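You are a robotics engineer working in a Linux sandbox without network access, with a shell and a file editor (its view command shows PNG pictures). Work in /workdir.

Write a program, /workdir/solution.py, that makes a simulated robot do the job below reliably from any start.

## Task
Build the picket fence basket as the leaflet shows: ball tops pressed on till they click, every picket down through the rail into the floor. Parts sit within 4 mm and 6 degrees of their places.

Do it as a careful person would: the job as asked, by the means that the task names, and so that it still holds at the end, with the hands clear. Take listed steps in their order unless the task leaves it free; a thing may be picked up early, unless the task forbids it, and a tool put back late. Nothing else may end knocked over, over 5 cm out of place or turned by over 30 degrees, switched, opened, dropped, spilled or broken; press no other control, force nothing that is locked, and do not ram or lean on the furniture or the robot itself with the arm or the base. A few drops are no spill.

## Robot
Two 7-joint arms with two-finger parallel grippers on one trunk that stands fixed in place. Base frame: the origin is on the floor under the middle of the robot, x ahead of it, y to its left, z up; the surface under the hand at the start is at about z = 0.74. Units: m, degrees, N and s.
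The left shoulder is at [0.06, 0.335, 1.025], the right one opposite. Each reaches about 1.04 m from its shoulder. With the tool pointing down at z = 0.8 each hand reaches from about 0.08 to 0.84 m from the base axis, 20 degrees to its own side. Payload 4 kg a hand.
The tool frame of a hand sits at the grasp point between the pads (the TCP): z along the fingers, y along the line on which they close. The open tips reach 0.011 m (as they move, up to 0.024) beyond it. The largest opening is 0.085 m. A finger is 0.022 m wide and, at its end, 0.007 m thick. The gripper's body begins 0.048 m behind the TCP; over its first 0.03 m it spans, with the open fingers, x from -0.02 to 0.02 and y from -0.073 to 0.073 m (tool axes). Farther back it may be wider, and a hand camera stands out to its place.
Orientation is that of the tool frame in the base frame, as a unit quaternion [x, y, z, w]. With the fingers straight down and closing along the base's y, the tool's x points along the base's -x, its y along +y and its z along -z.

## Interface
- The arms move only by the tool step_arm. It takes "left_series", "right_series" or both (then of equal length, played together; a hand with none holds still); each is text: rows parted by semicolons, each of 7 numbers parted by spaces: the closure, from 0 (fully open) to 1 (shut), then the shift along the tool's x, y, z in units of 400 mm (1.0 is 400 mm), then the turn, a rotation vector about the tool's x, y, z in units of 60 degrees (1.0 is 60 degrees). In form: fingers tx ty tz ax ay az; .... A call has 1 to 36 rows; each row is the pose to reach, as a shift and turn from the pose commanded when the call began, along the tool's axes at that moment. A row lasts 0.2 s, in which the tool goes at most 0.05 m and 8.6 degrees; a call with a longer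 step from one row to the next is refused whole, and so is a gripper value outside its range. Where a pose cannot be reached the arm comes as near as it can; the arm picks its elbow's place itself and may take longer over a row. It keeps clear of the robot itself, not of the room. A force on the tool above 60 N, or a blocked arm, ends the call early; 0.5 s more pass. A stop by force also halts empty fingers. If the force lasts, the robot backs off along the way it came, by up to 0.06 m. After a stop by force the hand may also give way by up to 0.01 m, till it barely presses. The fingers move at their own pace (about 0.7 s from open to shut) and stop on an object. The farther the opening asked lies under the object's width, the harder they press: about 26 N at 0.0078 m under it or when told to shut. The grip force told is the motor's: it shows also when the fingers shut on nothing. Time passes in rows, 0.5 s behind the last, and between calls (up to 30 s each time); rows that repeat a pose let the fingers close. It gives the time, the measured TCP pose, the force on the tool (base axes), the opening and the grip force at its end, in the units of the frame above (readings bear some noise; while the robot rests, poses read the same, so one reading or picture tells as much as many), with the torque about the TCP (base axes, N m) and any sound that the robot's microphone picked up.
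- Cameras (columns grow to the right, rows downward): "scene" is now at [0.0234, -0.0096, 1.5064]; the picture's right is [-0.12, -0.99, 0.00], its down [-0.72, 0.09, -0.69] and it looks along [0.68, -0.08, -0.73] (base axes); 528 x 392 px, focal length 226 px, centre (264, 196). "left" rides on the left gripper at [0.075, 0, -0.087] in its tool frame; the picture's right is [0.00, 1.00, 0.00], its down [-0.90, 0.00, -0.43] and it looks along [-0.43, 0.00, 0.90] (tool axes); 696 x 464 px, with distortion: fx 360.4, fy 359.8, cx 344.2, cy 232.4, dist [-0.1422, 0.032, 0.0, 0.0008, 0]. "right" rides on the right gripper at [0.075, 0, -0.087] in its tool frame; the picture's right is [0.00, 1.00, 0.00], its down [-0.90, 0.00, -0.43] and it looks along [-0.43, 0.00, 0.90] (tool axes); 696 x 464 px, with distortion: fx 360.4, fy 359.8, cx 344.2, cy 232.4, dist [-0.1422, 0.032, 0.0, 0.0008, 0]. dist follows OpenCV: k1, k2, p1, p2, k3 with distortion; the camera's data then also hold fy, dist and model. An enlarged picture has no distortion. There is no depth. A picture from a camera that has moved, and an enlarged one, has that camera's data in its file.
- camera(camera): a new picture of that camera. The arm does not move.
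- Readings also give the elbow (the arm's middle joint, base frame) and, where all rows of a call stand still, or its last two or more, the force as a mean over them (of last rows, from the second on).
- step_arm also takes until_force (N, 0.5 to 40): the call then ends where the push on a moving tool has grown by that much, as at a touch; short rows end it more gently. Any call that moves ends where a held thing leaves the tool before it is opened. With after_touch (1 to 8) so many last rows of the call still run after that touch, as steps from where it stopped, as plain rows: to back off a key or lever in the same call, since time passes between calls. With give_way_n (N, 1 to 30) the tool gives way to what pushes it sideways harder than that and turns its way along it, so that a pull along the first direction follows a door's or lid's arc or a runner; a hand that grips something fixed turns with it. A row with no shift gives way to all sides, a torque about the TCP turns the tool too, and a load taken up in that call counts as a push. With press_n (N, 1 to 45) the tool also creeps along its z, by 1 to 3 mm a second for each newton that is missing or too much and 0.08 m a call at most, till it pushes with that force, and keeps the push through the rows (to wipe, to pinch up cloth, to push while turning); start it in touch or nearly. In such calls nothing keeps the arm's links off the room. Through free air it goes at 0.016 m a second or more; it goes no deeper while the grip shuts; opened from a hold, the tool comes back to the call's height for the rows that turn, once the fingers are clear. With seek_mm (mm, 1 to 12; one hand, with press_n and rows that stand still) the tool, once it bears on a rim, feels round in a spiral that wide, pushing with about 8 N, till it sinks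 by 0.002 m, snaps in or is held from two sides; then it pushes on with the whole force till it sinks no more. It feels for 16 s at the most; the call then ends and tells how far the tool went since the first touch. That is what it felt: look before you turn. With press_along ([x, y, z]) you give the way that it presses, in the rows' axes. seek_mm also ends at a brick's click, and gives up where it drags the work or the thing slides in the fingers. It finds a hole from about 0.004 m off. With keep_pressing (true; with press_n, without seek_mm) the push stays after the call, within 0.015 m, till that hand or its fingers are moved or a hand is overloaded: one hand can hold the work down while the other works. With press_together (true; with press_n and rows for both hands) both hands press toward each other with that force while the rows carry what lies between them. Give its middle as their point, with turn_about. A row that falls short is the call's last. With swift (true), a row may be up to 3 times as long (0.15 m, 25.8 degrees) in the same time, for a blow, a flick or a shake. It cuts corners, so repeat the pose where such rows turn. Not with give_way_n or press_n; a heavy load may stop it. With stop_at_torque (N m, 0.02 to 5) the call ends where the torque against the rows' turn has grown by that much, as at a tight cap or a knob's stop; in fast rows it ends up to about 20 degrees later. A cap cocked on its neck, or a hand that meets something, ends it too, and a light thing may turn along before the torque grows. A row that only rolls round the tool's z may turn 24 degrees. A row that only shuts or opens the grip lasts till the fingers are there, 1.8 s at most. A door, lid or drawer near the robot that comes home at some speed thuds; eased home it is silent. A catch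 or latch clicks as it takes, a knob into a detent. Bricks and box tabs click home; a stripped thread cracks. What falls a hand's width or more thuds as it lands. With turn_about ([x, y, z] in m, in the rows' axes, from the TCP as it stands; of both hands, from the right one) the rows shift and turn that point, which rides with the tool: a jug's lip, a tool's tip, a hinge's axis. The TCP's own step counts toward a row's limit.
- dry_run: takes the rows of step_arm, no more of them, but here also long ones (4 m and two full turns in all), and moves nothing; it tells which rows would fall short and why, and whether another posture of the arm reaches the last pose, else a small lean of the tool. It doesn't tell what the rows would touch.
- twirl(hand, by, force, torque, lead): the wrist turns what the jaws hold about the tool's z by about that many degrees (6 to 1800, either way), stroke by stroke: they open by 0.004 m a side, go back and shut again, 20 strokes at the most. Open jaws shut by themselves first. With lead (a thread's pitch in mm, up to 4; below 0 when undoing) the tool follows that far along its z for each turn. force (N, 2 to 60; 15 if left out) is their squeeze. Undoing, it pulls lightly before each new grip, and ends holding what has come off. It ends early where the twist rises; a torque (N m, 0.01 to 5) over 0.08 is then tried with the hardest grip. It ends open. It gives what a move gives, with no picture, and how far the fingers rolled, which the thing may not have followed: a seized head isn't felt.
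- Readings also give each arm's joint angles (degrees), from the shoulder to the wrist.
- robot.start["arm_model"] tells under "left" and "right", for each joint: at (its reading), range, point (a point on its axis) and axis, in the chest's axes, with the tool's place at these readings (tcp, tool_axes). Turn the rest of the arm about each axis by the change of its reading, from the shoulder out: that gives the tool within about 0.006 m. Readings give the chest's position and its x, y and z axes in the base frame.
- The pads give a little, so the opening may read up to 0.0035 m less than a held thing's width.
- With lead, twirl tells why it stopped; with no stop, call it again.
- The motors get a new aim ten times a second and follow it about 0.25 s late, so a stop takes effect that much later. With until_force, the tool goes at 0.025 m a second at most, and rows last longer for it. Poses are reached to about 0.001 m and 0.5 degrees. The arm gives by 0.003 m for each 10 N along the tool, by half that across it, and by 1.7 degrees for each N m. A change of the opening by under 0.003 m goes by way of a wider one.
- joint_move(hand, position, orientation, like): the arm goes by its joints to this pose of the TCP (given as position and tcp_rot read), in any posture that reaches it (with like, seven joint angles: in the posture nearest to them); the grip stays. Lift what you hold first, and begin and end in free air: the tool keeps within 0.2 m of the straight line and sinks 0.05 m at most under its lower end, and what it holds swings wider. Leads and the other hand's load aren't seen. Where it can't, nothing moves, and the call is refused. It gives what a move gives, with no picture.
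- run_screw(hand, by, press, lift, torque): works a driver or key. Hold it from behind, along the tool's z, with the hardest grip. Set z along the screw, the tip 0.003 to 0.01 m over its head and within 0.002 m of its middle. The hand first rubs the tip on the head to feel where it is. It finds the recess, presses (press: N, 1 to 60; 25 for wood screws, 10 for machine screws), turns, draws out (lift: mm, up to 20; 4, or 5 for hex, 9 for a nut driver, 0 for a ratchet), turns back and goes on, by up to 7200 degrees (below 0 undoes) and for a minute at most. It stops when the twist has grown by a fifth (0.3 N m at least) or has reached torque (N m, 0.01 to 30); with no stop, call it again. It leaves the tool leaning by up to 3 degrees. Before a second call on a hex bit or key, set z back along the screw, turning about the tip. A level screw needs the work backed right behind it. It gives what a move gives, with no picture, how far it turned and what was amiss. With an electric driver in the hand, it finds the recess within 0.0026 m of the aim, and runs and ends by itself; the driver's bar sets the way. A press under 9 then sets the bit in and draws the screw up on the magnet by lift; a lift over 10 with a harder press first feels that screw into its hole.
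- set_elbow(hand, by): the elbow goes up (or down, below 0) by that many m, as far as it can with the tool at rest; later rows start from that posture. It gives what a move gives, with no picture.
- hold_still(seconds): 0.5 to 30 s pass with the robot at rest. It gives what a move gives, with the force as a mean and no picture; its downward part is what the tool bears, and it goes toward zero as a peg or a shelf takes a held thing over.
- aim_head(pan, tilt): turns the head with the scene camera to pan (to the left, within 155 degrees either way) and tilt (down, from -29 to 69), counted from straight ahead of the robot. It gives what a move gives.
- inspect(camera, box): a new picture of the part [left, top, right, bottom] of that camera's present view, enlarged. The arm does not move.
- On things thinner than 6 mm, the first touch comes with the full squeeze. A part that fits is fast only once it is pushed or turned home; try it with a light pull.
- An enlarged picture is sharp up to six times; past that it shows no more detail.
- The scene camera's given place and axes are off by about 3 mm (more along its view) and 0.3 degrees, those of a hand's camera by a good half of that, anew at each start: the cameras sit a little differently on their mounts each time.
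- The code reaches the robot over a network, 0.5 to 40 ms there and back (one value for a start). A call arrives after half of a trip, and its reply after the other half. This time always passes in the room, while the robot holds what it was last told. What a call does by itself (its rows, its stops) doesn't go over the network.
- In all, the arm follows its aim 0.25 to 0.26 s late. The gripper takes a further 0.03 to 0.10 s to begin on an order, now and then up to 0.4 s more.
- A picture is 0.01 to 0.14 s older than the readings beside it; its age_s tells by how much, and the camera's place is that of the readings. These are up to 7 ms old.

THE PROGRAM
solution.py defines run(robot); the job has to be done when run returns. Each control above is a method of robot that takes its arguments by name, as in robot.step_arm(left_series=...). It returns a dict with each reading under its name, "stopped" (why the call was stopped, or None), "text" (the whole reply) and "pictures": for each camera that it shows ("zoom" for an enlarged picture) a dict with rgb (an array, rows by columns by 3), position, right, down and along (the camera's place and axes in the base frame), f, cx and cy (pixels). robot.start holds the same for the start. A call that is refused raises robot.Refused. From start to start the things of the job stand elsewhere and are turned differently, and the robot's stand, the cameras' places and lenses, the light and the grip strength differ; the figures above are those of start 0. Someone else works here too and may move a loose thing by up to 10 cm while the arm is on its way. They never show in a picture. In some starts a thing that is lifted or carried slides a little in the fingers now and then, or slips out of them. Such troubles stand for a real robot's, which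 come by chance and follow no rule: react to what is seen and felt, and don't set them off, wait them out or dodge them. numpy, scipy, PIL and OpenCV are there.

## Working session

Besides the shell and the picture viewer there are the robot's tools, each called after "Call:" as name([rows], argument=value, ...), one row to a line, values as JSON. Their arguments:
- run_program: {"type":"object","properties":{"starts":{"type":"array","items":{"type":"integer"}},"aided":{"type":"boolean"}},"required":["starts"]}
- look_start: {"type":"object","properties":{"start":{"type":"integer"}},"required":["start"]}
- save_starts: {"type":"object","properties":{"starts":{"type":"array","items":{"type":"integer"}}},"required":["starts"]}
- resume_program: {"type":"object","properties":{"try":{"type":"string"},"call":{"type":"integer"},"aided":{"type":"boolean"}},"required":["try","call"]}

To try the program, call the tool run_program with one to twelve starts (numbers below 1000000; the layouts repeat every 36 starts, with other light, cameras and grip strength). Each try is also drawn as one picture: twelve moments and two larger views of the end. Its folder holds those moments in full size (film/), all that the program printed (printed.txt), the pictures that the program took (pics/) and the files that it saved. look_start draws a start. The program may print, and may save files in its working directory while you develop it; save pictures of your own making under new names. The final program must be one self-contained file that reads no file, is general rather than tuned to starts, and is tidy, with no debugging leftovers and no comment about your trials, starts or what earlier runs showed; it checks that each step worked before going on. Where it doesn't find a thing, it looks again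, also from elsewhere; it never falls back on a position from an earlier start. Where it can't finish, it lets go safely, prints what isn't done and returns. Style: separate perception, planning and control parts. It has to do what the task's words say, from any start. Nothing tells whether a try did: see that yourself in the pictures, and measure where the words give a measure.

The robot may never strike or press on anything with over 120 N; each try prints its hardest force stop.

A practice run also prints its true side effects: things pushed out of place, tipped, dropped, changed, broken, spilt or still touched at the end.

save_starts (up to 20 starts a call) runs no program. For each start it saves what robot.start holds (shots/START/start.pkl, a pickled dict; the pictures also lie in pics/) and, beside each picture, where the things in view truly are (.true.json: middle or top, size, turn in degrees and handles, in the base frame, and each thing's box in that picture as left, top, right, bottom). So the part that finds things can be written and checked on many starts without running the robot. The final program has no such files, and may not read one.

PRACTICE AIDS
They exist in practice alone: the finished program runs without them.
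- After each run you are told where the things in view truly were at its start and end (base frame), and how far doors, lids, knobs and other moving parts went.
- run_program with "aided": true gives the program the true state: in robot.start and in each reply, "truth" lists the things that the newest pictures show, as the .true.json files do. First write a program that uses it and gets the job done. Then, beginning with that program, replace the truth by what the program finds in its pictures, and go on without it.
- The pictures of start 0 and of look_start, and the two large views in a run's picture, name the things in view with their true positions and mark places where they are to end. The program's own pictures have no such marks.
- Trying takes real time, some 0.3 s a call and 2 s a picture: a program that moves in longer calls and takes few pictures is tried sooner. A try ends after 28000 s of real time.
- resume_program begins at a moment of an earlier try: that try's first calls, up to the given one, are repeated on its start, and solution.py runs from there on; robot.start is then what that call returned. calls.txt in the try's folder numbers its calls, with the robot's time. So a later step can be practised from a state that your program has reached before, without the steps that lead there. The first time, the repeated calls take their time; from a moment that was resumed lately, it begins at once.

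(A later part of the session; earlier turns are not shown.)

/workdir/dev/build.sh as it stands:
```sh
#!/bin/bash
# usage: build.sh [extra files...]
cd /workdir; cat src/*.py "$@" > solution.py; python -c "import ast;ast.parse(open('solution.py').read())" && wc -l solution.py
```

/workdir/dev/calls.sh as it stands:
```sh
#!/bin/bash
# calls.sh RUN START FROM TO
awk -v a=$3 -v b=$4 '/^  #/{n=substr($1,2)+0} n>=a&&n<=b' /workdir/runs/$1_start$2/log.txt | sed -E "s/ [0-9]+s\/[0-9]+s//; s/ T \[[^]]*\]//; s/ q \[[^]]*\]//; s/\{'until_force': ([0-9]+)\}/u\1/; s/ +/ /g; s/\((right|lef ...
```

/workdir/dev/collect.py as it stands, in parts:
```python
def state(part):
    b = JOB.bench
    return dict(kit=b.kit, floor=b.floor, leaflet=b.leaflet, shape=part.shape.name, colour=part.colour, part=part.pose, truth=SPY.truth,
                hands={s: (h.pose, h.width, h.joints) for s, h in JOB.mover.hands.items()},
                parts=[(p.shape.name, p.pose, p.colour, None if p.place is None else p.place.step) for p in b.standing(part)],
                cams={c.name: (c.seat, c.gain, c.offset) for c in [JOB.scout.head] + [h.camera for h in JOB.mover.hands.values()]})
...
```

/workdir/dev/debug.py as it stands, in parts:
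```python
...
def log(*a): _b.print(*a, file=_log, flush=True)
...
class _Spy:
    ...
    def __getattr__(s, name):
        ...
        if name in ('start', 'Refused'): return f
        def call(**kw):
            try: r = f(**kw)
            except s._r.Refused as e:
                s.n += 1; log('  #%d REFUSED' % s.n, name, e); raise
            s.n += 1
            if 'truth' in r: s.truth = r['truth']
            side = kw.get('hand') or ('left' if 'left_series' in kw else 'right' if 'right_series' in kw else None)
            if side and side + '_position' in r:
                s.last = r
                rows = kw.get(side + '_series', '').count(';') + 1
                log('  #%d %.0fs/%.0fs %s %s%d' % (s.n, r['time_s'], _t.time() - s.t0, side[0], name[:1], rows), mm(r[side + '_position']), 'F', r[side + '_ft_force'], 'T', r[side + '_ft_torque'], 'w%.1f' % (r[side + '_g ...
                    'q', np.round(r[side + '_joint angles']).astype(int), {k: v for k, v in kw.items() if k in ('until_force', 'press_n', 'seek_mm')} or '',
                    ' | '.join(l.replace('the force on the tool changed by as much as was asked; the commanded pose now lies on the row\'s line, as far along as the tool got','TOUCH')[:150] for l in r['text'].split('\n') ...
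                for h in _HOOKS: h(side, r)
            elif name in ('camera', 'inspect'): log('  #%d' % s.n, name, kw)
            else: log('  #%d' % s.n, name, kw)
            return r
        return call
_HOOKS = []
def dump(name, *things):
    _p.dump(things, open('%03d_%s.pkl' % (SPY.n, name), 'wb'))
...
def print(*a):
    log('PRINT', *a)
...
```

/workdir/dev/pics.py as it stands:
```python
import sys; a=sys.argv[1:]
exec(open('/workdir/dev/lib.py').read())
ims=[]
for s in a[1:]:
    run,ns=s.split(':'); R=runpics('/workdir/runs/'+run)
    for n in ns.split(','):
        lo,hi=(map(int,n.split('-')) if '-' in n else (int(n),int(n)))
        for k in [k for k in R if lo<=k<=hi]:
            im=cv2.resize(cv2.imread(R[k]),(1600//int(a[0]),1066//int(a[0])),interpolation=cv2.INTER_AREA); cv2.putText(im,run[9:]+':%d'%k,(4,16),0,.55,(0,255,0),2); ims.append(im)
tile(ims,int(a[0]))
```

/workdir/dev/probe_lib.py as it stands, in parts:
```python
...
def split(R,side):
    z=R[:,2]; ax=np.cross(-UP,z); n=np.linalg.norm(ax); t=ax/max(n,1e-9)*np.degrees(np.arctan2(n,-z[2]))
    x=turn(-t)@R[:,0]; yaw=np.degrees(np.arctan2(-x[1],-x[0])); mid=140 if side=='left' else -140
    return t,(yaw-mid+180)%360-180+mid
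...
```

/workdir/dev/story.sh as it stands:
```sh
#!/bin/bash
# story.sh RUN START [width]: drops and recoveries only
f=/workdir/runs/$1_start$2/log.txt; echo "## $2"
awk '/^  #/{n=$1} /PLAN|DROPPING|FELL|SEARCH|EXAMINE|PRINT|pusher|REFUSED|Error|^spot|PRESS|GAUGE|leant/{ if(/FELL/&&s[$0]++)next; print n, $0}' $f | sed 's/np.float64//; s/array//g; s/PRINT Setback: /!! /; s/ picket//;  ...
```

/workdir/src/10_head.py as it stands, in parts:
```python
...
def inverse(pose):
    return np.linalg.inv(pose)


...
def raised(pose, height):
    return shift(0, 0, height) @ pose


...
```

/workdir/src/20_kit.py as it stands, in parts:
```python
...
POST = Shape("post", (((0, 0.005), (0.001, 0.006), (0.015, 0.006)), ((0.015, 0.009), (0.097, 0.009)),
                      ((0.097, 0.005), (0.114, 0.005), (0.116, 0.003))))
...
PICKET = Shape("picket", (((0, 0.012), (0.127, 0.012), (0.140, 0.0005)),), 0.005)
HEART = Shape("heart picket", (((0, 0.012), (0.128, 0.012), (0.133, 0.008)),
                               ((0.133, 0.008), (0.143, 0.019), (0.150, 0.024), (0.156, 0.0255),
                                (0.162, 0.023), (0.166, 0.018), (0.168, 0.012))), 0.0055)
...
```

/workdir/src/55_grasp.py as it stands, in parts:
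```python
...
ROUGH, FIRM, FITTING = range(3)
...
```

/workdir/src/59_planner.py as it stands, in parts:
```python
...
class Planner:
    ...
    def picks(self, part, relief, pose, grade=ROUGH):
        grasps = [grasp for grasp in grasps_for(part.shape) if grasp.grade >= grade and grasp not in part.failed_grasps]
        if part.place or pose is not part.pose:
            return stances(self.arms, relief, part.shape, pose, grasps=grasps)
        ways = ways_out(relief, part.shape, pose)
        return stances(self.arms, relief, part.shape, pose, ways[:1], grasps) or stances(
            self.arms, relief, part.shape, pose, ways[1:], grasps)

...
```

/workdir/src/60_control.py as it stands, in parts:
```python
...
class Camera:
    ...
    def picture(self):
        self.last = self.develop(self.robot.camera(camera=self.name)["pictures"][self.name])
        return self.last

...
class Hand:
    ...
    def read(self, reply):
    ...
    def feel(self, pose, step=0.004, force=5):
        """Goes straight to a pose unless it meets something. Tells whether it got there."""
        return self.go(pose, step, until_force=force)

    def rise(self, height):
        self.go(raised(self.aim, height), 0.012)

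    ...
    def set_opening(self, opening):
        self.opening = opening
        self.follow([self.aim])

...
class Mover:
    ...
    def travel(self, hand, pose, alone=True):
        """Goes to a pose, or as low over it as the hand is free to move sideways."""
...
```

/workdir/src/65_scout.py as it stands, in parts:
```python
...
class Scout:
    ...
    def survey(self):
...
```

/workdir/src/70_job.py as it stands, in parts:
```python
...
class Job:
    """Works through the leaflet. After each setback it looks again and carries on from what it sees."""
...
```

```bash
cd /workdir; grep -c "PRINT" runs/018*/log.txt | tr '\n' ' '; dev/story.sh 018 42 130 | head -24;  dev/story.sh 018 41 130 | head; grep -h "REVIEW\|Not done" runs/018_start{3*,40,41,43,44,45,46,47}/log.txt
```

```text
runs/018_start36/log.txt:0 runs/018_start37/log.txt:1 runs/018_start38/log.txt:0 runs/018_start39/log.txt:0 runs/018_start40/log.txt:0 runs/018_start41/log.txt:3 runs/018_start42/log.txt:49 runs/018_start43/log.txt:0 runs/018_start44/log.txt:0 runs/018_start45/log.txt:0 runs/018_start46/log.txt:0 runs/018_start47/log.txt:0 ## 42
#42 PLAN ball top 15.9 right -> [-155. 0.] step 0 tilt 82; 0.5+0.5 lean 0 0
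#57 spot [-155. 0. -8.] (([-156.4, 0.7, -8. ]), (81.6))
#57 PLAN ball top 15.7 right -> [-155. 0.] step 0 tilt 82; 0.5+0.5 lean 0 0
#72 spot [-155. 0. -8.] (([-156. , -0.8, -8. ]), (81.6))
#72 PLAN ball top 15.7 right -> [-155. 0.] step 0 tilt 82; 0.5+0.5 lean 0 0
#87 spot [-155. 0. -8.] (([-157.8, -2.1, -8. ]), (81.6))
#87 PLAN ball top 15.8 right -> [-145. 85.] step 0 tilt 0; 5.0+6.9 lean 37 45
#103 spot [-145. 85. -1.] (([-145.6, 84.4, -1. ]), (0.0))
#103 PLAN post 0.3 left -> [ 64. -88.] step 2 tilt 0; 0.1+0.2 lean 8 8
#397 !! the pink doesn't go in.
#422 GAUGE 0.6
#490 GAUGE -5.1
#506 FELL pink [ 12.1 -26.3 54.1] 0 -106.0 [0.756, 0.896]
#506 EXAMINE pink [ 0.1 1.2 70.1] tilt 1.5 slant -0.01 share 0.18 paint 0.49
#514 SEARCH pink [('0.30', -19, -6, 58, 34), ('0.29', -15, -4, 66, 34), ('0.16', -29, -10, 39, 155)]
#522 EXAMINE pink [-17.5 -6.2 60.2] tilt 33.0 slant -0.21 share 0.89 paint 0.90
#522 PLAN pink 12.3 right -> [ 40. -335.] step 0 tilt 0; 3.8+4.7 lean 18 45
#533 PLAN pink 1.5 right -> [-64. -43.] step 6 tilt 0; 0.0+1.2 lean 0 0
#629 !! the pink doesn't go in.
#632 #632 REFUSED joint_move it found no way there; nothing moved
#634 #634 REFUSED joint_move it found no way there; nothing moved
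#636 #636 REFUSED joint_move it found no way there; nothing moved
#655 FELL pink [ 29.5 -329.1 74. ] 0 -140.0 [0.776, 0.916]
## 41
#42 PLAN ball top 5.0 left -> [-145. -45.] step 0 tilt 0; 0.7+0.4 lean 15 15
#54 PLAN post 0.8 left -> [ 64. -88.] step 2 tilt 0; 0.1+0.3 lean 8 8
#123 !! the ball top is no longer where it was.
#128 spot [-179.4 85.5 -1. ] None
#135 spot [-96.9 140.7 -8. ] (([-99.3, 140.2, -1. ]), (0.0))
#135 PLAN ball top 0.8 left -> [64. 88.] step 4 tilt 0; 0.4+0.4 lean 8 8
#145 PLAN ball top 2.6 right -> [-64. -88.] step 4 tilt 0; 1.2+0.3 lean 0 0
#214 !! the white slipped out of the fingers.
#225 FELL white [ 63.7 -297.9 3.2] 72 -111.0 [0.749, 0.801]
REVIEW doubts white picket
REVIEW doubts white picket
PRINT Not done: the white picket at (-21, -88) mm from the floor's middle.
```

View /workdir/runs/018_start42/film.png

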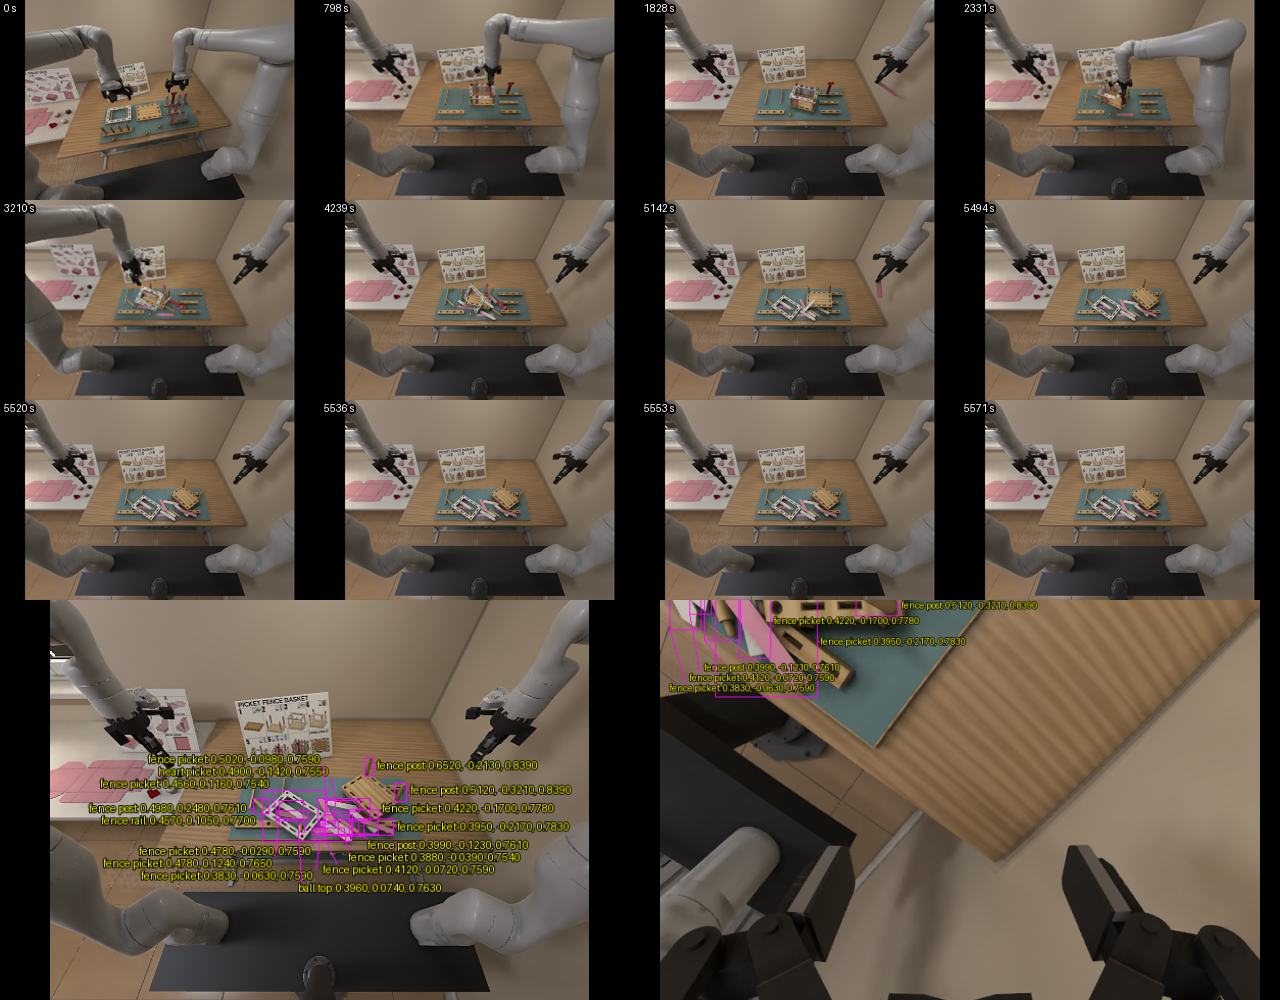

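```bash
cd /workdir; awk '/^  #/{n=$1} /PLAN/{print n,$0}' runs/018_start42/log.txt | sed -n '20,23p' | cut -c1-110; dev/calls.sh 018 42 303 322 150
```

```text
#281 PLAN pink picket 1.4 right -> [ 64. -43.] step 6 tilt 0; 0.0+1.4 lean 0 0 g [  0.    0.  110.5] way 0
#293 PLAN pink picket 1.4 right -> [-64.  43.] step 6 tilt 0; 0.0+1.2 lean 0 0 g [  0.    0.  110.5] way 0
#305 PLAN pink picket 1.5 right -> [-64. -43.] step 6 tilt 0; 0.0+1.2 lean 0 0 g [  0.    0.  110.5] way 0
#522 PLAN pink picket 12.3 right -> [  40. -335.] step 0 tilt 0; 3.8+4.7 lean 18 45 g [-0.8  0.  75.6] way 0
 #303 r s14 [484.9 23.3 889.9] F [-0.1, -0.9, -0.1] w4.7 u6 stopped in row 14 : TOUCH
 TRUE picket [-0.4 0. -0.1] tilt 0 yaw -90.0 model 0.1 -179.9
PECK [0. 0. 0.] short 0.0
PUT pink picket 6 0.0 0.0 0
 #304 r s1 [484.9 23.3 889.8] F [0.9, -0.2, 0.5] w22.0 
 #305 r s4 [483.9 22.5 930.5] F [0.5, 0.2, -0.5] w22.0 
PLAN pink picket 1.5 right -> [-64. -43.] step 6 tilt 0; 0.0+1.2 lean 0 0 g [ 0. 0. 110.5] way 0
 #306 r s18 [ 589.7 -354.5 936.6] F [0.7, -0.6, 0.6] w22.0 
 #307 r s8 [ 590.5 -354.5 899. ] F [1.0, 0.8, -0.1] w22.0 u5 
 #308 r s5 [ 590. -354.5 886.5] F [-0.3, 0.2, -0.1] w22.0 u5 
 #309 r s1 [ 590. -354.6 886.6] F [1.1, -1.0, 0.2] w4.9 
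 #310 r s3 [ 589.2 -354.8 917.2] F [0.1, -0.3, -0.7] w4.9 
 TRUE picket [ 1. -0.3 23.5] tilt 0 yaw -90.0 model 0.1 -179.9
SLIDE picket [ 1. -0.3 23.5] [ -0.3 0.9 -23.5] 0
 #311 r s18 [ 484.8 -62.7 1038.5] F [0.3, -0.3, -0.3] w4.9 
 TRUE picket [-5. 2.2 23.8] tilt 5 yaw -90.0 model 0.2 -179.9
SLIDE picket [-5. 2.2 23.8] [ 2.2 -5.1 -23.8] 5
 #312 r s8 [ 484.9 -63.3 1019.6] F [-0.4, -0.5, 0.8] w4.9 u6 stopped in row 7 : TOUCH
 TRUE picket [-5.5 1. 22.9] tilt 6 yaw -90.0 model 0.1 -179.9
SLIDE picket [-5.5 1. 22.9] [ 1. -5.6 -22.9] 6
PECK [0. 0. 0.] short 129.0
 #313 r s1 [ 484.7 -63. 1023.7] F [0.5, 0.2, -0.4] w4.9 
 TRUE picket [-5.8 1.2 23. ] tilt 6 yaw -90.0 model 0.1 -179.9
SLIDE picket [-5.8 1.2 23. ] [ 1.2 -5.9 -23. ] 6
 #314 r s1 [ 483.7 -63.2 1023.7] F [0.3, 0.0, 0.2] w4.9 u6 
 TRUE picket [-5.5 1.3 23. ] tilt 6 yaw -90.0 model 0.2 -179.9
SLIDE picket [-5.5 1.3 23. ] [ 1.3 -5.6 -23. ] 6
 #315 r s5 [ 483.8 -63.4 1019.6] F [-1.2, 0.1, 1.2] w4.9 u6 stopped in row 3 : TOUCH
 TRUE picket [-7.3 0.2 22.9] tilt 7 yaw -90.0 model 0.2 -179.9
SLIDE picket [-7.3 0.2 22.9] [ 0.2 -7.4 -22.9] 7
PECK [1. 0. 0.] short 129.0
 #316 r s1 [ 483.8 -63.3 1023.8] F [0.4, 0.0, -1.3] w4.9 
 TRUE picket [-6.4 0.2 23.1] tilt 7 yaw -90.0 model 0.2 -179.9
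SLIDE picket [-6.4 0.2 23.1] [ 0.2 -6.5 -23.1] 7
 #317 r s1 [ 485.9 -63.1 1023.8] F [-0.1, -0.8, 0.2] w4.9 u6 
 TRUE picket [-6.6 0.1 23.1] tilt 7 yaw -90.0 model 0.2 -179.9
SLIDE picket [-6.6 0.1 23.1] [ 0.1 -6.7 -23.1] 7
 #318 r s5 [ 485.8 -63.3 1019.5] F [0.0, -0.6, 0.6] w4.9 u6 stopped in row 3 : TOUCH
 TRUE picket [-7.4 0.2 22.8] tilt 7 yaw -90.0 model 0.2 -179.9
SLIDE picket [-7.4 0.2 22.8] [ 0.2 -7.5 -22.8] 7
PECK [-1. 0. 0.] short 128.9
 #319 r s1 [ 485.7 -63.2 1024.3] F [-0.2, 0.6, 0.3] w4.9 
 TRUE picket [-7.6 0.2 22.6] tilt 7 yaw -90.0 model 0.1 -179.9
SLIDE picket [-7.6 0.2 22.6] [ 0.2 -7.7 -22.6] 7
 #320 r s1 [ 484.8 -64.4 1024.3] F [-0.5, -0.2, 0.8] w4.9 u6 
 TRUE picket [-7.4 0.1 22.6] tilt 7 yaw -90.0 model 0.1 -179.9
SLIDE picket [-7.4 0.1 22.6] [ 0.1 -7.5 -22.6] 7
 #321 r s5 [ 485. -64.1 1019.7] F [-0.7, -0.2, 1.1] w4.9 u6 stopped in row 3 : TOUCH
 TRUE picket [-7.6 -0. 23. ] tilt 8 yaw -90.0 model 0.2 -179.9
SLIDE picket [-7.6 -0. 23. ] [ -0. -7.7 -23. ] 8
PECK [0. 1. 0.] short 129.1
 #322 r s1 [ 484.7 -64. 1023.9] F [-0.2, 0.3, -0.3] w4.9 
 TRUE picket [-7.7 0.3 23.2] tilt 8 yaw -90.0 model 0.2 -179.9
SLIDE picket [-7.7 0.3 23.2] [ 0.3 -7.8 -23.2] 8
```

```bash
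cd /workdir; python - <<'EOF'
import glob,re
import numpy as np
for f in sorted(glob.glob('runs/*/log.txt')):
    L=open(f).read().split('\nPLAN ')[1:]
    for seg in L:
        if 'DROPPING' in seg: continue
        T=[(m.group(1),np.array(m.group(2).split(),float)) for m in re.finditer(r'TRUE ([a-z ]+) \[([^\]]*)\]',seg)]
        slip='slipped' in seg
        big=[i for i,(n,d) in enumerate(T) if np.linalg.norm(d)>2.5]
        if (big and big[0]<3 and 'tilt 0;' in seg[:120] and 'HANDOVER' not in seg[:60]) or slip:
            if '018_start42' in f and int(re.search(r'#(\d+)',seg).group(1))>400: continue
            print(f[5:16],re.search(r'#\d+',seg).group(),seg[:12],'SLIP' if slip else '',[d.round().astype(int).tolist() for n,d in T[:4]])
EOF
dev/calls.sh 018 41 211 216 170
```

```text
016_start18 #299 red heart pi  [[-1, 0, 11], [0, 0, 12], [0, 0, 12], [0, 0, 12]]
016_start22 #430 ball top 0.9 SLIP []
016_start23 #107 rail 0.2 lef  [[0, 0, 0], [0, 0, 3], [-1, 0, 3], [-1, 0, 2]]
016_start23 #230 pink picket   [[-1, 0, -1], [0, 0, 3], [-1, 0, 2], [-1, 0, 3]]
016_start23 #255 pink picket   [[-2, 1, 22], [-2, 1, 23], [-2, 1, 23], [-2, 1, 22]]
016_start23 #296 pink picket   [[-1, 0, 0], [-1, 0, 4], [-1, 0, 4], [-1, 0, 3]]
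016_start23 #314 red heart pi  [[-1, 0, 0], [0, 0, 5], [0, 0, 5], [0, 0, 5]]
016_start24 #206 white picket  [[0, 0, 0], [-1, 0, 3], [0, 0, 4], [0, 0, 3]]
017_start33 #311 white picket  [[4, 0, 0], [4, 0, 0], [4, 0, 0], [5, 0, 0]]
017_start33 #410 white picket  [[6, 0, 0], [7, 0, 1], [7, 0, 0], [7, 0, 0]]
017_start33 #639 white picket  [[-4, -1, 3], [-5, 0, 3], [-5, 0, 3], [-4, 0, 3]]
017_start33 #739 white picket  [[4, 0, -2], [4, 0, -2], [4, 0, -2], [4, 0, -3]]
018_start37 #112 rail 0.2 lef  [[0, -1, 18], [0, -1, 16], [1, -1, 14], [1, 0, 5]]
018_start37 #125 ball top 0.3  [[49, -13, 31]]
018_start41 #209 white picket SLIP [[-4, 1, 25], [31, 1, 181]]
018_start41 #311 pink picket  SLIP [[0, 0, 0], [-19, 38, 163]]
018_start42 #265 pink picket   [[0, 0, 0], [0, 0, 3], [0, 0, 3], [-1, 0, 3]]
018_start42 #306 pink picket   [[1, 0, 24], [-5, 2, 24], [-6, 1, 23], [-6, 1, 23]]
 #211 r s5 [ 638.3 -250.9 887.2] F [-0.3, 0.2, -0.2] w22.0 u5 
 #212 r s1 [ 638.4 -250.9 887.1] F [0.5, -0.1, 0.4] w4.9 
 #213 r s3 [ 639. -250.7 917.2] F [-0.3, -0.3, 0.0] w4.9 
 TRUE picket [-3.6 0.7 24.6] tilt 1 yaw -90.0 model 0.2 180.0
SLIDE picket [-3.6 0.7 24.6] [ 0.8 -0.3 -24.9] 1
 #214 r s28 [ 637. -251. 1076.5] F [0.4, 0.4, -1.0] w0.0 heard: thud | stopped in row 8 : the held thing left the tool; the commanded pose is now the measured one
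 TRUE heart picket [ 31.3 1. 180.9] tilt 0 yaw -90.0 model 0.5 -180.0
PRINT Setback: the white picket slipped out of the fingers.
 #215 r s1 [ 637. -251. 1076.4] F [-0.5, 0.4, -0.7] w0.0 u15 
 #216 r s24 [ 459.5 -455.3 1078. ] F [0.0, -0.1, 0.5] w0.0 
```

```bash
cd /workdir; awk '/^  #/{n=$1} /PLAN|PRINT|TRAY|MAT|GAUGE|PUT/{print n,$0}' runs/018_start42/log.txt | awk '{n=substr($1,2)+0} n>305 && n<1300' | sed 's/ g \[.*//; s/  */ /g' | cut -c1-90 | head -50; cat /tmp/f1.txt | awk '{print $1,$2,$(NF-6),$(NF-5)}' | tr '\n' ';' | cut -c1-2500
```

```text
#328 GAUGE 23.6
#396 GAUGE -0.8
#397 PRINT Setback: the pink picket doesn't go in.
#400 TRAY [-0.5 0.1 0. ] 0.26 0.87
#402 MAT [-0.4 -0.2 0. ] -0.00 1.00
#422 GAUGE 0.6
#490 GAUGE -5.1
#493 TRAY [-0. -0. 0.] -0.01 0.92
#494 TRAY [ 0. -0. 0.] 0.00 0.89
#522 PLAN pink picket 12.3 right -> [ 40. -335.] step 0 tilt 0; 3.8+4.7 lean 18 45
#530 PUT pink picket 0 -2.0 -2.0 0
#533 PLAN pink picket 1.5 right -> [-64. -43.] step 6 tilt 0; 0.0+1.2 lean 0 0
#629 PRINT Setback: the pink picket doesn't go in.
#644 TRAY [2.5 1.4 0. ] -2.43 0.19
#646 TRAY [-0.7 1.5 0. ] 3.76 0.12
#664 PLAN pink picket 1.3 right -> [-64. -43.] step 6 tilt 0; 0.0+1.2 lean 0 0
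#669 PRINT Setback: the fingers missed the pink picket.
#672 TRAY [1. 2.6 0. ] 4.51 0.16
#699 PLAN pink picket 13.5 right HANDOVER -> [-64. -43.] step 6 tilt 0; 7.0+1.2 lean 20 0
#807 PRINT Setback: the pink picket doesn't go in.
#810 TRAY [-0.9 -0.7 0. ] 2.08 0.13
#812 TRAY [-0.7 -0.8 0. ] 2.17 0.14
#814 TRAY [-0.8 -0.9 0. ] 2.30 0.15
#828 PLAN pink picket 2.0 left -> [-64. -43.] step 6 tilt 0; 0.1+1.3 lean 7 8
#833 PRINT Setback: the fingers missed the pink picket.
#836 TRAY [-0.8 -0.8 0. ] 2.18 0.13
#862 PLAN pink picket 5.8 left HANDOVER -> [-64. -43.] step 6 tilt 0; 1.0+1.2 lean 0 0
#873 PRINT Setback: the other hand missed the pink picket.
#879 TRAY [-0.8 -0.8 0. ] 2.16 0.13
#881 TRAY [ 2.6 -1.8 0. ] -0.97 0.23
#883 TRAY [ 2.5 -1.8 0. ] -0.94 0.25
#896 PLAN pink picket 7.9 right HANDOVER -> [-64. -43.] step 6 tilt 0; 2.3+1.2 lean 0 0
#909 PRINT Setback: the other hand missed the pink picket.
#915 TRAY [ 2.6 -6.9 0. ] -1.66 0.13
#917 TRAY [7.3 0.7 0. ] -0.74 0.16
#919 TRAY [6. 4. 0.] 1.47 0.11
#949 PLAN pink picket 11.6 left HANDOVER -> [-64. -43.] step 6 tilt 0; 6.0+1.2 lean 0 0
#952 PRINT Setback: the hand met something on its way.
#955 TRAY [3.9 1. 0. ] -1.05 0.10
#957 TRAY [-2.8 -2.1 0. ] 1.98 0.15
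#965 PLAN pink picket 8.2 right HANDOVER -> [-64. -43.] step 6 tilt 0; 3.2+1.2 lean 0 0
#967 PRINT Setback: the hand met something on its way.
#970 TRAY [-1.4 0. 0. ] 1.06 0.08
#978 PLAN pink picket 9.7 left HANDOVER -> [-64. -43.] step 6 tilt 0; 3.6+1.2 lean 15 0
#981 PRINT Setback: the hand met something on its way.
#984 TRAY [ 1.7 -2.4 0. ] -1.42 0.13
#986 TRAY [-1.5 4.5 0. ] 1.12 0.12
#994 PLAN pink picket 8.8 left HANDOVER -> [-64. -43.] step 6 tilt 0; 3.2+1.2 lean 0 0
#997 PRINT Setback: the hand met something on its way.
#1000 TRAY [-1.4 4.3 0. ] 0.94 0.12
17/097 post 0.30:5 0.29:2;17/123 post 0.56:2 0.56:2;17/149 post 0.23:372 0.12:354;17/173 post 0.27:1 0.27:1;17/229 post 0.57:1 0.56:1;18/073 post 0.47:2 0.46:2;19/061 post 0.24:3 0.24:3;21/092 post 0.50:2 0.49:1;21/137 post 0.32:1 0.32:2;21/162 post 0.51:1 0.51:3;22/100 post 0.18:418 0.18:344;22/124 post 0.21:325 0.19:78;22/150 post 0.21:525 0.18:416;22/176 post 0.29:2 0.28:2;22/211 post 0.38:1 0.38:1;22/242 post 0.54:1 0.53:1;22/317 post 0.19:174 0.13:351;22/342 post 0.22:210 0.20:85;22/367 post 0.34:4 0.34:1;16/074 post 0.53:1 0.53:1;16/107 post 0.52:0 0.51:0;25/062 post 0.34:2 0.33:1;25/115 post 0.57:2 0.57:2;25/288 white 0.53:1 0.52:0;25/450 pink 0.36:2 0.36:2;25/496 white 0.69:2 0.68:2;25/625 pink 0.33:3 0.33:3;26/062 pink 0.37:2 0.37:1;26/160 rail 0.66:1 0.65:1;26/456 white 0.43:0 0.42:0;26/546 pink 0.39:1 0.39:1;26/608 red 0.55:0 0.55:1;28/081 post 0.35:2 0.35:4;28/149 post 0.53:1 0.53:1;28/228 rail 0.78:1 0.78:1;28/349 white 0.49:2 0.49:2;28/481 pink 0.34:2 0.32:4;32/267 white 0.51:3 0.49:2;32/436 red 0.38:1 0.37:1;32/454 red 0.39:1 0.39:1;32/463 red 0.31:1 0.30:1;32/471 red 0.26:1 0.26:1;32/487 red 0.15:1 0.15:4;32/496 red red heart;32/505 red 32/505 red;32/516 red 0.38:1 0.37:1;32/534 red 0.38:1 0.38:1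;32/543 red 0.30:1 0.29:1;32/559 red 0.27:1 0.27:1;32/567 red 0.17:10 0.16:2;32/576 red 32/576 red;32/585 red red heart;33/105 post 0.46:1 0.46:4;33/162 rail 0.68:1 0.68:1;33/551 white 0.44:2 0.43:2;33/898 pink 0.51:3 0.50:3;34/200 white 0.24:164 0.24:251;34/216 white 0.25:10 0.23:244;34/250 white 0.47:0 0.46:0;34/326 pink 0.43:2 0.42:4;34/369 pink 0.43:2 0.43:3;34/455 pink 0.65:1 0.64:2;35/280 white 0.57:1 0.57:2;35/379 pink 0.33:2 0.32:2;35/463 red 0.51:1 0.50:1;
```

```bash
cd /workdir; dev/calls.sh 018 42 527 543 140 | grep -v SLIDE; dev/calls.sh 018 42 626 633 140 | grep -v SLIDE
```

```text
 #527 r s3 [527.3 -20.5 891.3] F [0.1, -0.1, 0.3] w24.2 
 TRUE picket [-1.9 0.3 -0.9] tilt 33 yaw -89.0 model 32.9 -6.5
 #528 r s30 [ 570.9 -355. 898.6] F [-0.1, -0.5, -0.3] w24.2 
 TRUE picket [-1.5 -0.1 -0.5] tilt 0 yaw -90.0 model 0.1 0.1
 #529 r s6 [ 571.9 -354.8 872.6] F [-0.2, 0.1, 0.3] w24.2 u6 
 TRUE picket [-2.2 -0.3 -1.2] tilt 0 yaw -89.0 model 0.1 0.1
 #530 r s17 [ 571.8 -354.6 842.9] F [-1.8, 0.4, 4.6] w24.2 u6 
 TRUE picket [-2. 0.6 -0.9] tilt 0 yaw -89.0 model 0.3 0.2
PECK [0. 0. 0.] short -2.0
PUT pink picket 0 -2.0 -2.0 0
 #531 r s1 [ 571.6 -354.4 843.4] F [-0.3, -0.9, -0.5] w24.2 
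 TRUE picket [-1.9 0.3 -0.4] tilt 1 yaw -90.0 model 0.1 0.3
 #532 r s1 [ 571.5 -354.6 844.6] F [0.1, 0.2, -0.6] w38.1 
 #533 r s4 [ 571.4 -355.4 884.5] F [0.3, -0.7, 0.2] w38.1 
PLAN pink picket 1.5 right -> [-64. -43.] step 6 tilt 0; 0.0+1.2 lean 0 0 g [ 0. 0. 110.5] way 0
 #534 r s19 [ 589.8 -354.9 937.5] F [-0.4, 0.0, 0.0] w22.1 
 #535 r s8 [ 590. -355. 899.5] F [0.4, -0.5, 1.3] w22.1 u5 
 #536 r s5 [ 589.9 -355. 887.8] F [0.2, 0.2, 0.1] w22.1 u5 
 #537 r s1 [ 589.8 -354.7 887.9] F [-0.1, -0.5, -0.5] w5.0 
 #538 r s3 [ 589.9 -355. 918.2] F [-0.4, 0.4, 0.0] w5.0 
 TRUE picket [1. 0.1 0.2] tilt 0 yaw -90.0 model 0.0 -179.7
 #539 r s17 [ 484.3 -61.9 1040.2] F [-0.9, 0.4, -0.1] w5.0 
 TRUE picket [ 1. -0.3 -0.8] tilt 1 yaw -89.0 model 0.2 -179.4
 #540 r s8 [ 484.3 -62.8 1002.3] F [0.6, -0.5, 0.2] w5.0 u6 
 TRUE picket [ 0.9 -0.3 -0.7] tilt 1 yaw -89.0 model 0.2 -179.4
 #541 r s6 [484.3 -62.7 991.4] F [1.0, -0.3, 0.4] w5.0 u6 
 TRUE picket [ 0.8 -0.3 -0.6] tilt 1 yaw -89.0 model 0.2 -179.4
 #542 r s16 [484.1 -63.7 912.1] F [-0.7, 0.3, 0.5] w5.0 u6 
 TRUE picket [ 0.8 -0.1 0.1] tilt 1 yaw -89.0 model 0.2 -179.4
 #543 r s14 [484.8 -63.4 907.7] F [-0.3, 0.2, 0.8] w5.0 u6 stopped in row 6 : TOUCH
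 TRUE picket [ 0.5 0.2 -0.3] tilt 1 yaw -89.0 model 0.2 -179.4
PECK [0. 0. 0.] short 15.8
 #626 r s11 [ 484.3 -63.5 1038.4] F [1.1, -0.1, 0.0] w5.0 
 TRUE picket [ 0.3 -0.3 -0.6] tilt 0 yaw -89.0 model 0.2 -179.4
 #627 r s1 [ 477.7 -62.9 1038.3] F [-1.0, -0.3, 0.8] w5.0 
 TRUE picket [ 0.7 0.3 -0.7] tilt 0 yaw -89.0 model 0.2 -179.4
 #628 r s25 [477.2 -62.8 989.4] F [0.0, 0.2, 0.5] w5.0 u3 
 TRUE picket [ 0.6 -0.2 -0.6] tilt 0 yaw -89.0 model 0.2 -179.4
 #629 r s1 [477.1 -62.8 998.5] F [-0.7, 0.5, -0.1] w5.0 
 TRUE picket [ 0.6 -0.1 -0.5] tilt 0 yaw -89.0 model 0.2 -179.4
PRINT Setback: the pink picket doesn't go in.
 #630 r s7 [ 477.1 -63.3 1027.9] F [0.2, 0.4, 0.0] w5.0 u15 
 TRUE picket [ 1.1 -0.1 -0.1] tilt 0 yaw -89.0 model 0.2 -179.4
 #631 r s24 [ 460. -459. 1079.5] F [-0.7, -0.5, -0.2] w5.0 
 TRUE picket [-0.1 -0.2 3.5] tilt 1 yaw -140.0 model 0.2 130.1
 #632 REFUSED joint_move it found no way there; nothing moved
 #633 r s4 [ 460. -459. 1079.4] F [-0.5, 0.2, 0.2] w5.0 
 TRUE picket [-0.1 -0.2 3.4] tilt 1 yaw -140.0 model 0.2 130.1
```

```bash
cd /workdir; dev/calls.sh 018 42 544 625 140 | grep  "PECK" | awk '{printf "%s %s %s; ", $2,$3,$NF}'; dev/calls.sh 018 42 556 562 140 | grep -v "SLIDE\|TRUE"; grep "#631\|#633" runs/018_start42/log.txt | cut -c1-200; cd dev; python pics.py 3 018_start42:400,493,507-508,644,646
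```

```text
[1. 0. 16.0; [-1. 0. 16.0; [0. 1. 16.0; [-0. -1. 15.9; [0. 0. 15.8; [1. 0. 16.0; [-1. 0. 15.8; [0. 1. 15.9; [-0. -1. 15.8; [0. 0. 15.7; [2. 0. 15.7; [-2. 0. 15.8; [1. 1.7 15.7; [-1. -1.7 15.9; [-1. 1.7 15.8; [ 1. 15.8; [0. 0. 15.9; [3. 0. 16.0; [-3. 0. 15.9; [2.1 2.1 15.8; [-2.1 -2.1 15.6; [0. 3. 15.8; [-0. -3. 15.6; [-2.1 2.1 15.9; [ 2.1 15.7;  #556 r s1 [484.4 -62.2 912.6] F [-0.5, -0.6, 0.0] w5.0 
 #557 r s11 [ 484. -63.2 1037.8] F [0.4, -0.1, 0.0] w5.0 
 #558 r s1 [ 477.1 -63. 1037.8] F [0.3, 0.4, 1.2] w5.0 
 #559 r s25 [476.9 -63.3 989.3] F [-0.1, -0.8, 0.0] w5.0 u3 
 #560 r s1 [477.2 -63.2 997.4] F [0.5, 0.5, -0.7] w5.0 
 #561 r s2 [484. -63.2 997.6] F [0.2, 0.2, -0.1] w5.0 u6 
 #562 r s4 [483.8 -63.2 990.4] F [0.0, 0.3, 0.9] w5.0 u6 
  #631 1219s/1840s r s24 [ 460.  -459.  1079.5] F [-0.7, -0.5, -0.2] T [0.0, 0.0, 0.0] w5.0 q [ 30  27  76  84 154 -89 -95]  
  #633 1221s/1843s r s4 [ 460.  -459.  1079.4] F [-0.5, 0.2, 0.2] T [0.01, 0.01, 0.01] w5.0 q [ 30  27  76  84 154 -89 -95]  
```

View /workdir/dev/a.png

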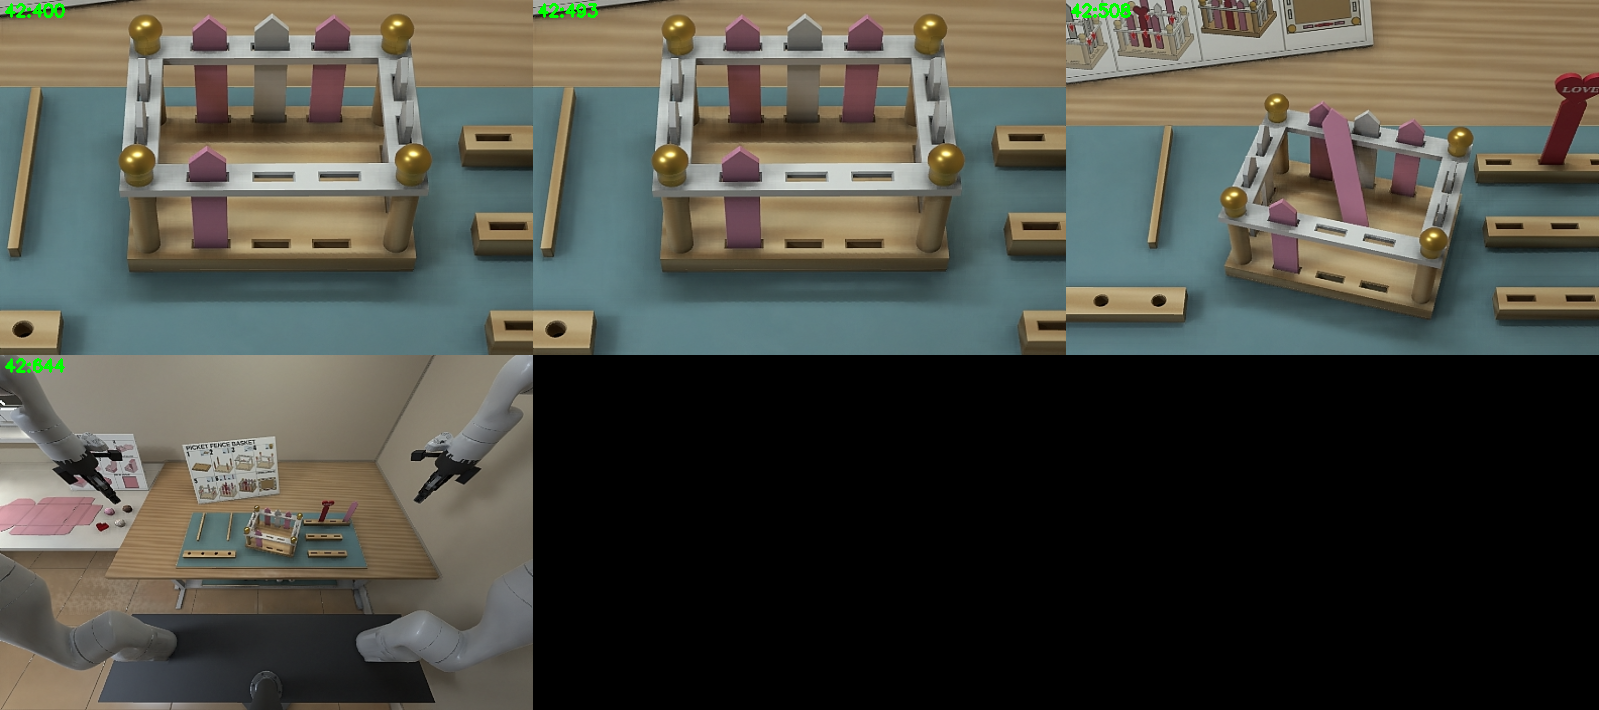

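```bash
cd /workdir; python - <<'EOF'
s=open('dev/debug.py').read()
s=s.replace("        def call(**kw):\n            try: r = f(**kw)","        def call(**kw):\n            if s.n == CAP: s.n += 1; raise RuntimeError('too many calls')\n            try: r = f(**kw)").replace("_HOOKS = []","_HOOKS = []; CAP = 850")
open('dev/debug.py','w').write(s)
EOF
cat > dev/x_hold.py <<'EOF'
def _run(robot):
    job = Job(robot); job.scout.survey(); b = job.bench; rng = np.random.default_rng()
    for part in [p for p in b.parts if p.shape in (POST, PICKET, HEART)][1:]:
        place = [p for p in b.places if p.shape is part.shape and p.colour == part.colour]; place = place[rng.integers(len(place))]
        relief = b.relief(part); picks = job.planner.picks(part, relief, part.pose, FITTING)
        opts = sorted([s for v in picks.values() for s in v if s.side == ('left' if part.shape is POST else 'right')], key=lambda s: s.cost + rng.random() * 2.5)
        st = opts[0]; hand = job.mover.hands[st.side]; hand.opening = st.grasp.opening
        job.mover.travel(hand, raised(st.tool, 0.04))
        for s in (0, rng.choice([0.006, 0.012, 0.018, 0.023])):
            tool = raised(st.tool, s); hand.feel(tool); hand.set_opening(0); h = 0.03 if s > 0.008 else 0.018
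            hand.rise(h)
            hand.camera.picture(); n = SPY.n
            dump('hold', dict(n=n, slide=s, shape=part.shape.name, paint=part.paint, hold=inverse(st.grasp.tool), pose=hand.pose, width=hand.width, cam=(hand.camera.seat, hand.camera.gain, hand.camera.offset), state=state(part)))
            hand.feel(tool, 0.003, 3); hand.set_opening(st.grasp.opening)
        hand.rise(0.04)
EOF
dev/build.sh dev/debug.py dev/collect.py dev/x_hold.py; grep -l "REVIEW" runs/018*/log.txt
```

```text
2722 solution.py
runs/018_start37/log.txt
runs/018_start42/log.txt
```

Call:
run_program(starts=[1,2,3,4], aided=true)

```text
start 1: the program ran to its end; ended at 332 s after 211 calls; force stops 0; side effects: none; picture: runs/019_start1/film.png
truly, at the start (base frame, m): fence rail middle [0.57, 0.33, 0.77], turned -90.0 degrees; fence post middle [0.41, 0.411, 0.813], turned -90.0 degrees; fence post middle [0.41, 0.357, 0.813], turned -90.0 degrees; fence post middle [0.41, 0.303, 0.813], turned -90.0 degrees; fence post middle [0.41, 0.249, 0.813], turned -90.0 degrees; fence picket middle [0.502, -0.145, 0.822], turned -90.0 degrees; heart picket middle [0.591, -0.145, 0.836], turned -90.0 degrees; fence picket middle [0.412, -0.09, 0.822], turned -90.0 degrees; fence picket middle [0.502, -0.09, 0.822], turned -90.0 degrees; fence picket middle [0.592, -0.09, 0.822], turned -90.0 degrees; fence picket middle [0.592, -0.255, 0.822], turned -90.0 degrees; fence picket middle [0.412, -0.2, 0.822], turned -90.0 degrees; fence picket middle [0.502, -0.2, 0.822], turned -90.0 degrees; fence picket middle [0.592, -0.2, 0.822], turned -90.0 degrees; fence picket middle [0.412, -0.145, 0.822], turned -90.0 degrees; ball top middle [0.374, 0.137, 0.767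], turned 121.0 degrees
truly, at the end (base frame, m): fence rail middle [0.57, 0.33, 0.77], turned -90.0 degrees; fence post middle [0.41, 0.411, 0.813], turned -90.0 degrees; fence post middle [0.41, 0.357, 0.813], turned -90.0 degrees; fence post middle [0.41, 0.303, 0.813], turned -89.0 degrees; fence post middle [0.41, 0.249, 0.813], turned -90.0 degrees; fence picket middle [0.502, -0.145, 0.822], turned -90.0 degrees; heart picket middle [0.586, -0.145, 0.836], turned -90.0 degrees; fence picket middle [0.413, -0.09, 0.822], turned -90.0 degrees; fence picket middle [0.5, -0.09, 0.822], turned -90.0 degrees; fence picket middle [0.59, -0.089, 0.822], turned -90.0 degrees; fence picket middle [0.591, -0.255, 0.822], turned -90.0 degrees; fence picket middle [0.41, -0.2, 0.822], turned -90.0 degrees; fence picket middle [0.5, -0.201, 0.822], turned -90.0 degrees; fence picket middle [0.59, -0.199, 0.822], turned -90.0 degrees; fence picket middle [0.412, -0.145, 0.822], turned -90.0 degrees; ball top middle [0.374, 0.137, 0.767], turned 121.0 degrees

start 2: the program ran to its end; ended at 356 s after 213 calls; force stops 0; side effects: none; picture: runs/019_start2/film.png
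truly, at the start (base frame, m): fence rail middle [0.52, 0.28, 0.77], turned -90.0 degrees; fence post middle [0.36, 0.361, 0.813], turned -90.0 degrees; fence post middle [0.36, 0.307, 0.813], turned -90.0 degrees; fence post middle [0.36, 0.253, 0.813], turned -90.0 degrees; fence post middle [0.36, 0.199, 0.813], turned -90.0 degrees; fence picket middle [0.452, -0.195, 0.822], turned -90.0 degrees; heart picket middle [0.541, -0.195, 0.836], turned -90.0 degrees; fence picket middle [0.362, -0.14, 0.822], turned -90.0 degrees; fence picket middle [0.452, -0.14, 0.822], turned -90.0 degrees; fence picket middle [0.542, -0.14, 0.822], turned -90.0 degrees; fence picket middle [0.542, -0.305, 0.822], turned -90.0 degrees; fence picket middle [0.362, -0.25, 0.822], turned -90.0 degrees; fence picket middle [0.452, -0.25, 0.822], turned -90.0 degrees; fence picket middle [0.542, -0.25, 0.822], turned -90.0 degrees; fence picket middle [0.362, -0.195, 0.822], turned -90.0 degrees; ball top middle [0.362, 0.451, 0.755], turned 13.0 degrees
truly, at the end (base frame, m): fence rail middle [0.52, 0.28, 0.77], turned -90.0 degrees; fence post middle [0.359, 0.361, 0.813], turned -89.0 degrees; fence post middle [0.36, 0.307, 0.813], turned -90.0 degrees; fence post middle [0.36, 0.253, 0.813], turned -79.0 degrees; fence post middle [0.36, 0.199, 0.813], turned -90.0 degrees; fence picket middle [0.452, -0.194, 0.822], turned -90.0 degrees; heart picket middle [0.543, -0.195, 0.836], turned -90.0 degrees; fence picket middle [0.363, -0.139, 0.822], turned -90.0 degrees; fence picket middle [0.45, -0.14, 0.822], turned -90.0 degrees; fence picket middle [0.54, -0.139, 0.822], turned -90.0 degrees; fence picket middle [0.543, -0.304, 0.822], turned -90.0 degrees; fence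 picket middle [0.36, -0.249, 0.822], turned -90.0 degrees; fence picket middle [0.45, -0.25, 0.822], turned -90.0 degrees; fence picket middle [0.54, -0.25, 0.822], turned -90.0 degrees; fence picket middle [0.36, -0.195, 0.822], turned -90.0 degrees; ball top middle [0.362, 0.451, 0.755], turned 13.0 degrees

start 3: the program ran to its end; ended at 335 s after 210 calls; force stops 0; side effects: none; picture: runs/019_start3/film.png
truly, at the start (base frame, m): fence rail middle [0.57, 0.28, 0.77], turned -90.0 degrees; fence post middle [0.41, 0.361, 0.813], turned -90.0 degrees; fence post middle [0.41, 0.307, 0.813], turned -90.0 degrees; fence post middle [0.41, 0.253, 0.813], turned -90.0 degrees; fence post middle [0.41, 0.199, 0.813], turned -90.0 degrees; fence picket middle [0.502, -0.195, 0.822], turned -90.0 degrees; heart picket middle [0.591, -0.195, 0.836], turned -90.0 degrees; fence picket middle [0.412, -0.14, 0.822], turned -90.0 degrees; fence picket middle [0.502, -0.14, 0.822], turned -90.0 degrees; fence picket middle [0.592, -0.14, 0.822], turned -90.0 degrees; fence picket middle [0.592, -0.305, 0.822], turned -90.0 degrees; fence picket middle [0.412, -0.25, 0.822], turned -90.0 degrees; fence picket middle [0.502, -0.25, 0.822], turned -90.0 degrees; fence picket middle [0.592, -0.25, 0.822], turned -90.0 degrees; fence picket middle [0.412, -0.195, 0.822], turned -90.0 degrees; ball top middle [0.332, 0.401, 0.755], turned -2.0 degrees
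truly, at the end (base frame, m): fence rail middle [0.57, 0.28, 0.77], turned -90.0 degrees; fence post middle [0.41, 0.361, 0.813], turned -90.0 degrees; fence post middle [0.41, 0.307, 0.813], turned -91.0 degrees; fence post middle [0.41, 0.253, 0.813], turned -87.0 degrees; fence post middle [0.41, 0.199, 0.813], turned -90.0 degrees; fence picket middle [0.5, -0.195, 0.822], turned -90.0 degrees; heart picket middle [0.586, -0.195, 0.836], turned -90.0 degrees; fence picket middle [0.412, -0.141, 0.822], turned -90.0 degrees; fence picket middle [0.5, -0.139, 0.822], turned -90.0 degrees; fence picket middle [0.592, -0.141, 0.822], turned -90.0 degrees; fence picket middle [0.589, -0.306, 0.822], turned -90.0 degrees; fence picket middle [0.41, -0.25, 0.822], turned -90.0 degrees; fence picket middle [0.498, -0.25, 0.822], turned -90.0 degrees; fence picket middle [0.59, -0.249, 0.822], turned -90.0 degrees; fence picket middle [0.41, -0.195, 0.822], turned -90.0 degrees; ball top middle [0.332, 0.401, 0.755], turned -2.0 degrees

start 4: the program ran to its end; ended at 347 s after 211 calls; force stops 0; side effects: none; picture: runs/019_start4/film.png
truly, at the start (base frame, m): fence rail middle [0.47, 0.23, 0.77], turned -90.0 degrees; fence post middle [0.31, 0.311, 0.813], turned -90.0 degrees; fence post middle [0.31, 0.257, 0.813], turned -90.0 degrees; fence post middle [0.31, 0.203, 0.813], turned -90.0 degrees; fence post middle [0.31, 0.149, 0.813], turned -90.0 degrees; fence picket middle [0.402, -0.245, 0.822], turned -90.0 degrees; heart picket middle [0.491, -0.245, 0.836], turned -90.0 degrees; fence picket middle [0.312, -0.19, 0.822], turned -90.0 degrees; fence picket middle [0.402, -0.19, 0.822], turned -90.0 degrees; fence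 picket middle [0.492, -0.19, 0.822], turned -90.0 degrees; fence picket middle [0.492, -0.355, 0.822], turned -90.0 degrees; fence picket middle [0.312, -0.3, 0.822], turned -90.0 degrees; fence picket middle [0.402, -0.3, 0.822], turned -90.0 degrees; fence picket middle [0.492, -0.3, 0.822], turned -90.0 degrees; fence picket middle [0.312, -0.245, 0.822], turned -90.0 degrees; ball top middle [0.317, 0.017, 0.767], turned 38.0 degrees
truly, at the end (base frame, m): fence rail middle [0.47, 0.23, 0.77], turned -90.0 degrees; fence post middle [0.31, 0.311, 0.813], turned -90.0 degrees; fence post middle [0.31, 0.257, 0.813], turned -89.0 degrees; fence post middle [0.31, 0.203, 0.813], turned -90.0 degrees; fence post middle [0.31, 0.149, 0.813], turned -90.0 degrees; fence picket middle [0.397, -0.244, 0.822], turned -90.0 degrees; heart picket middle [0.49, -0.245, 0.836], turned -90.0 degrees; fence picket middle [0.31, -0.191, 0.822], turned -90.0 degrees; fence picket middle [0.402, -0.191, 0.822], turned -90.0 degrees; fence picket middle [0.488, -0.191, 0.822], turned -90.0 degrees; fence picket middle [0.49, -0.356, 0.822], turned -90.0 degrees; fence picket middle [0.31, -0.3, 0.822], turned -90.0 degrees; fence picket middle [0.4, -0.299, 0.822], turned -90.0 degrees; fence picket middle [0.49, -0.299, 0.822], turned -90.0 degrees; fence picket middle [0.313, -0.245, 0.822], turned -90.0 degrees; ball top middle [0.317, 0.017, 0.767], turned 38.0 degrees
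```

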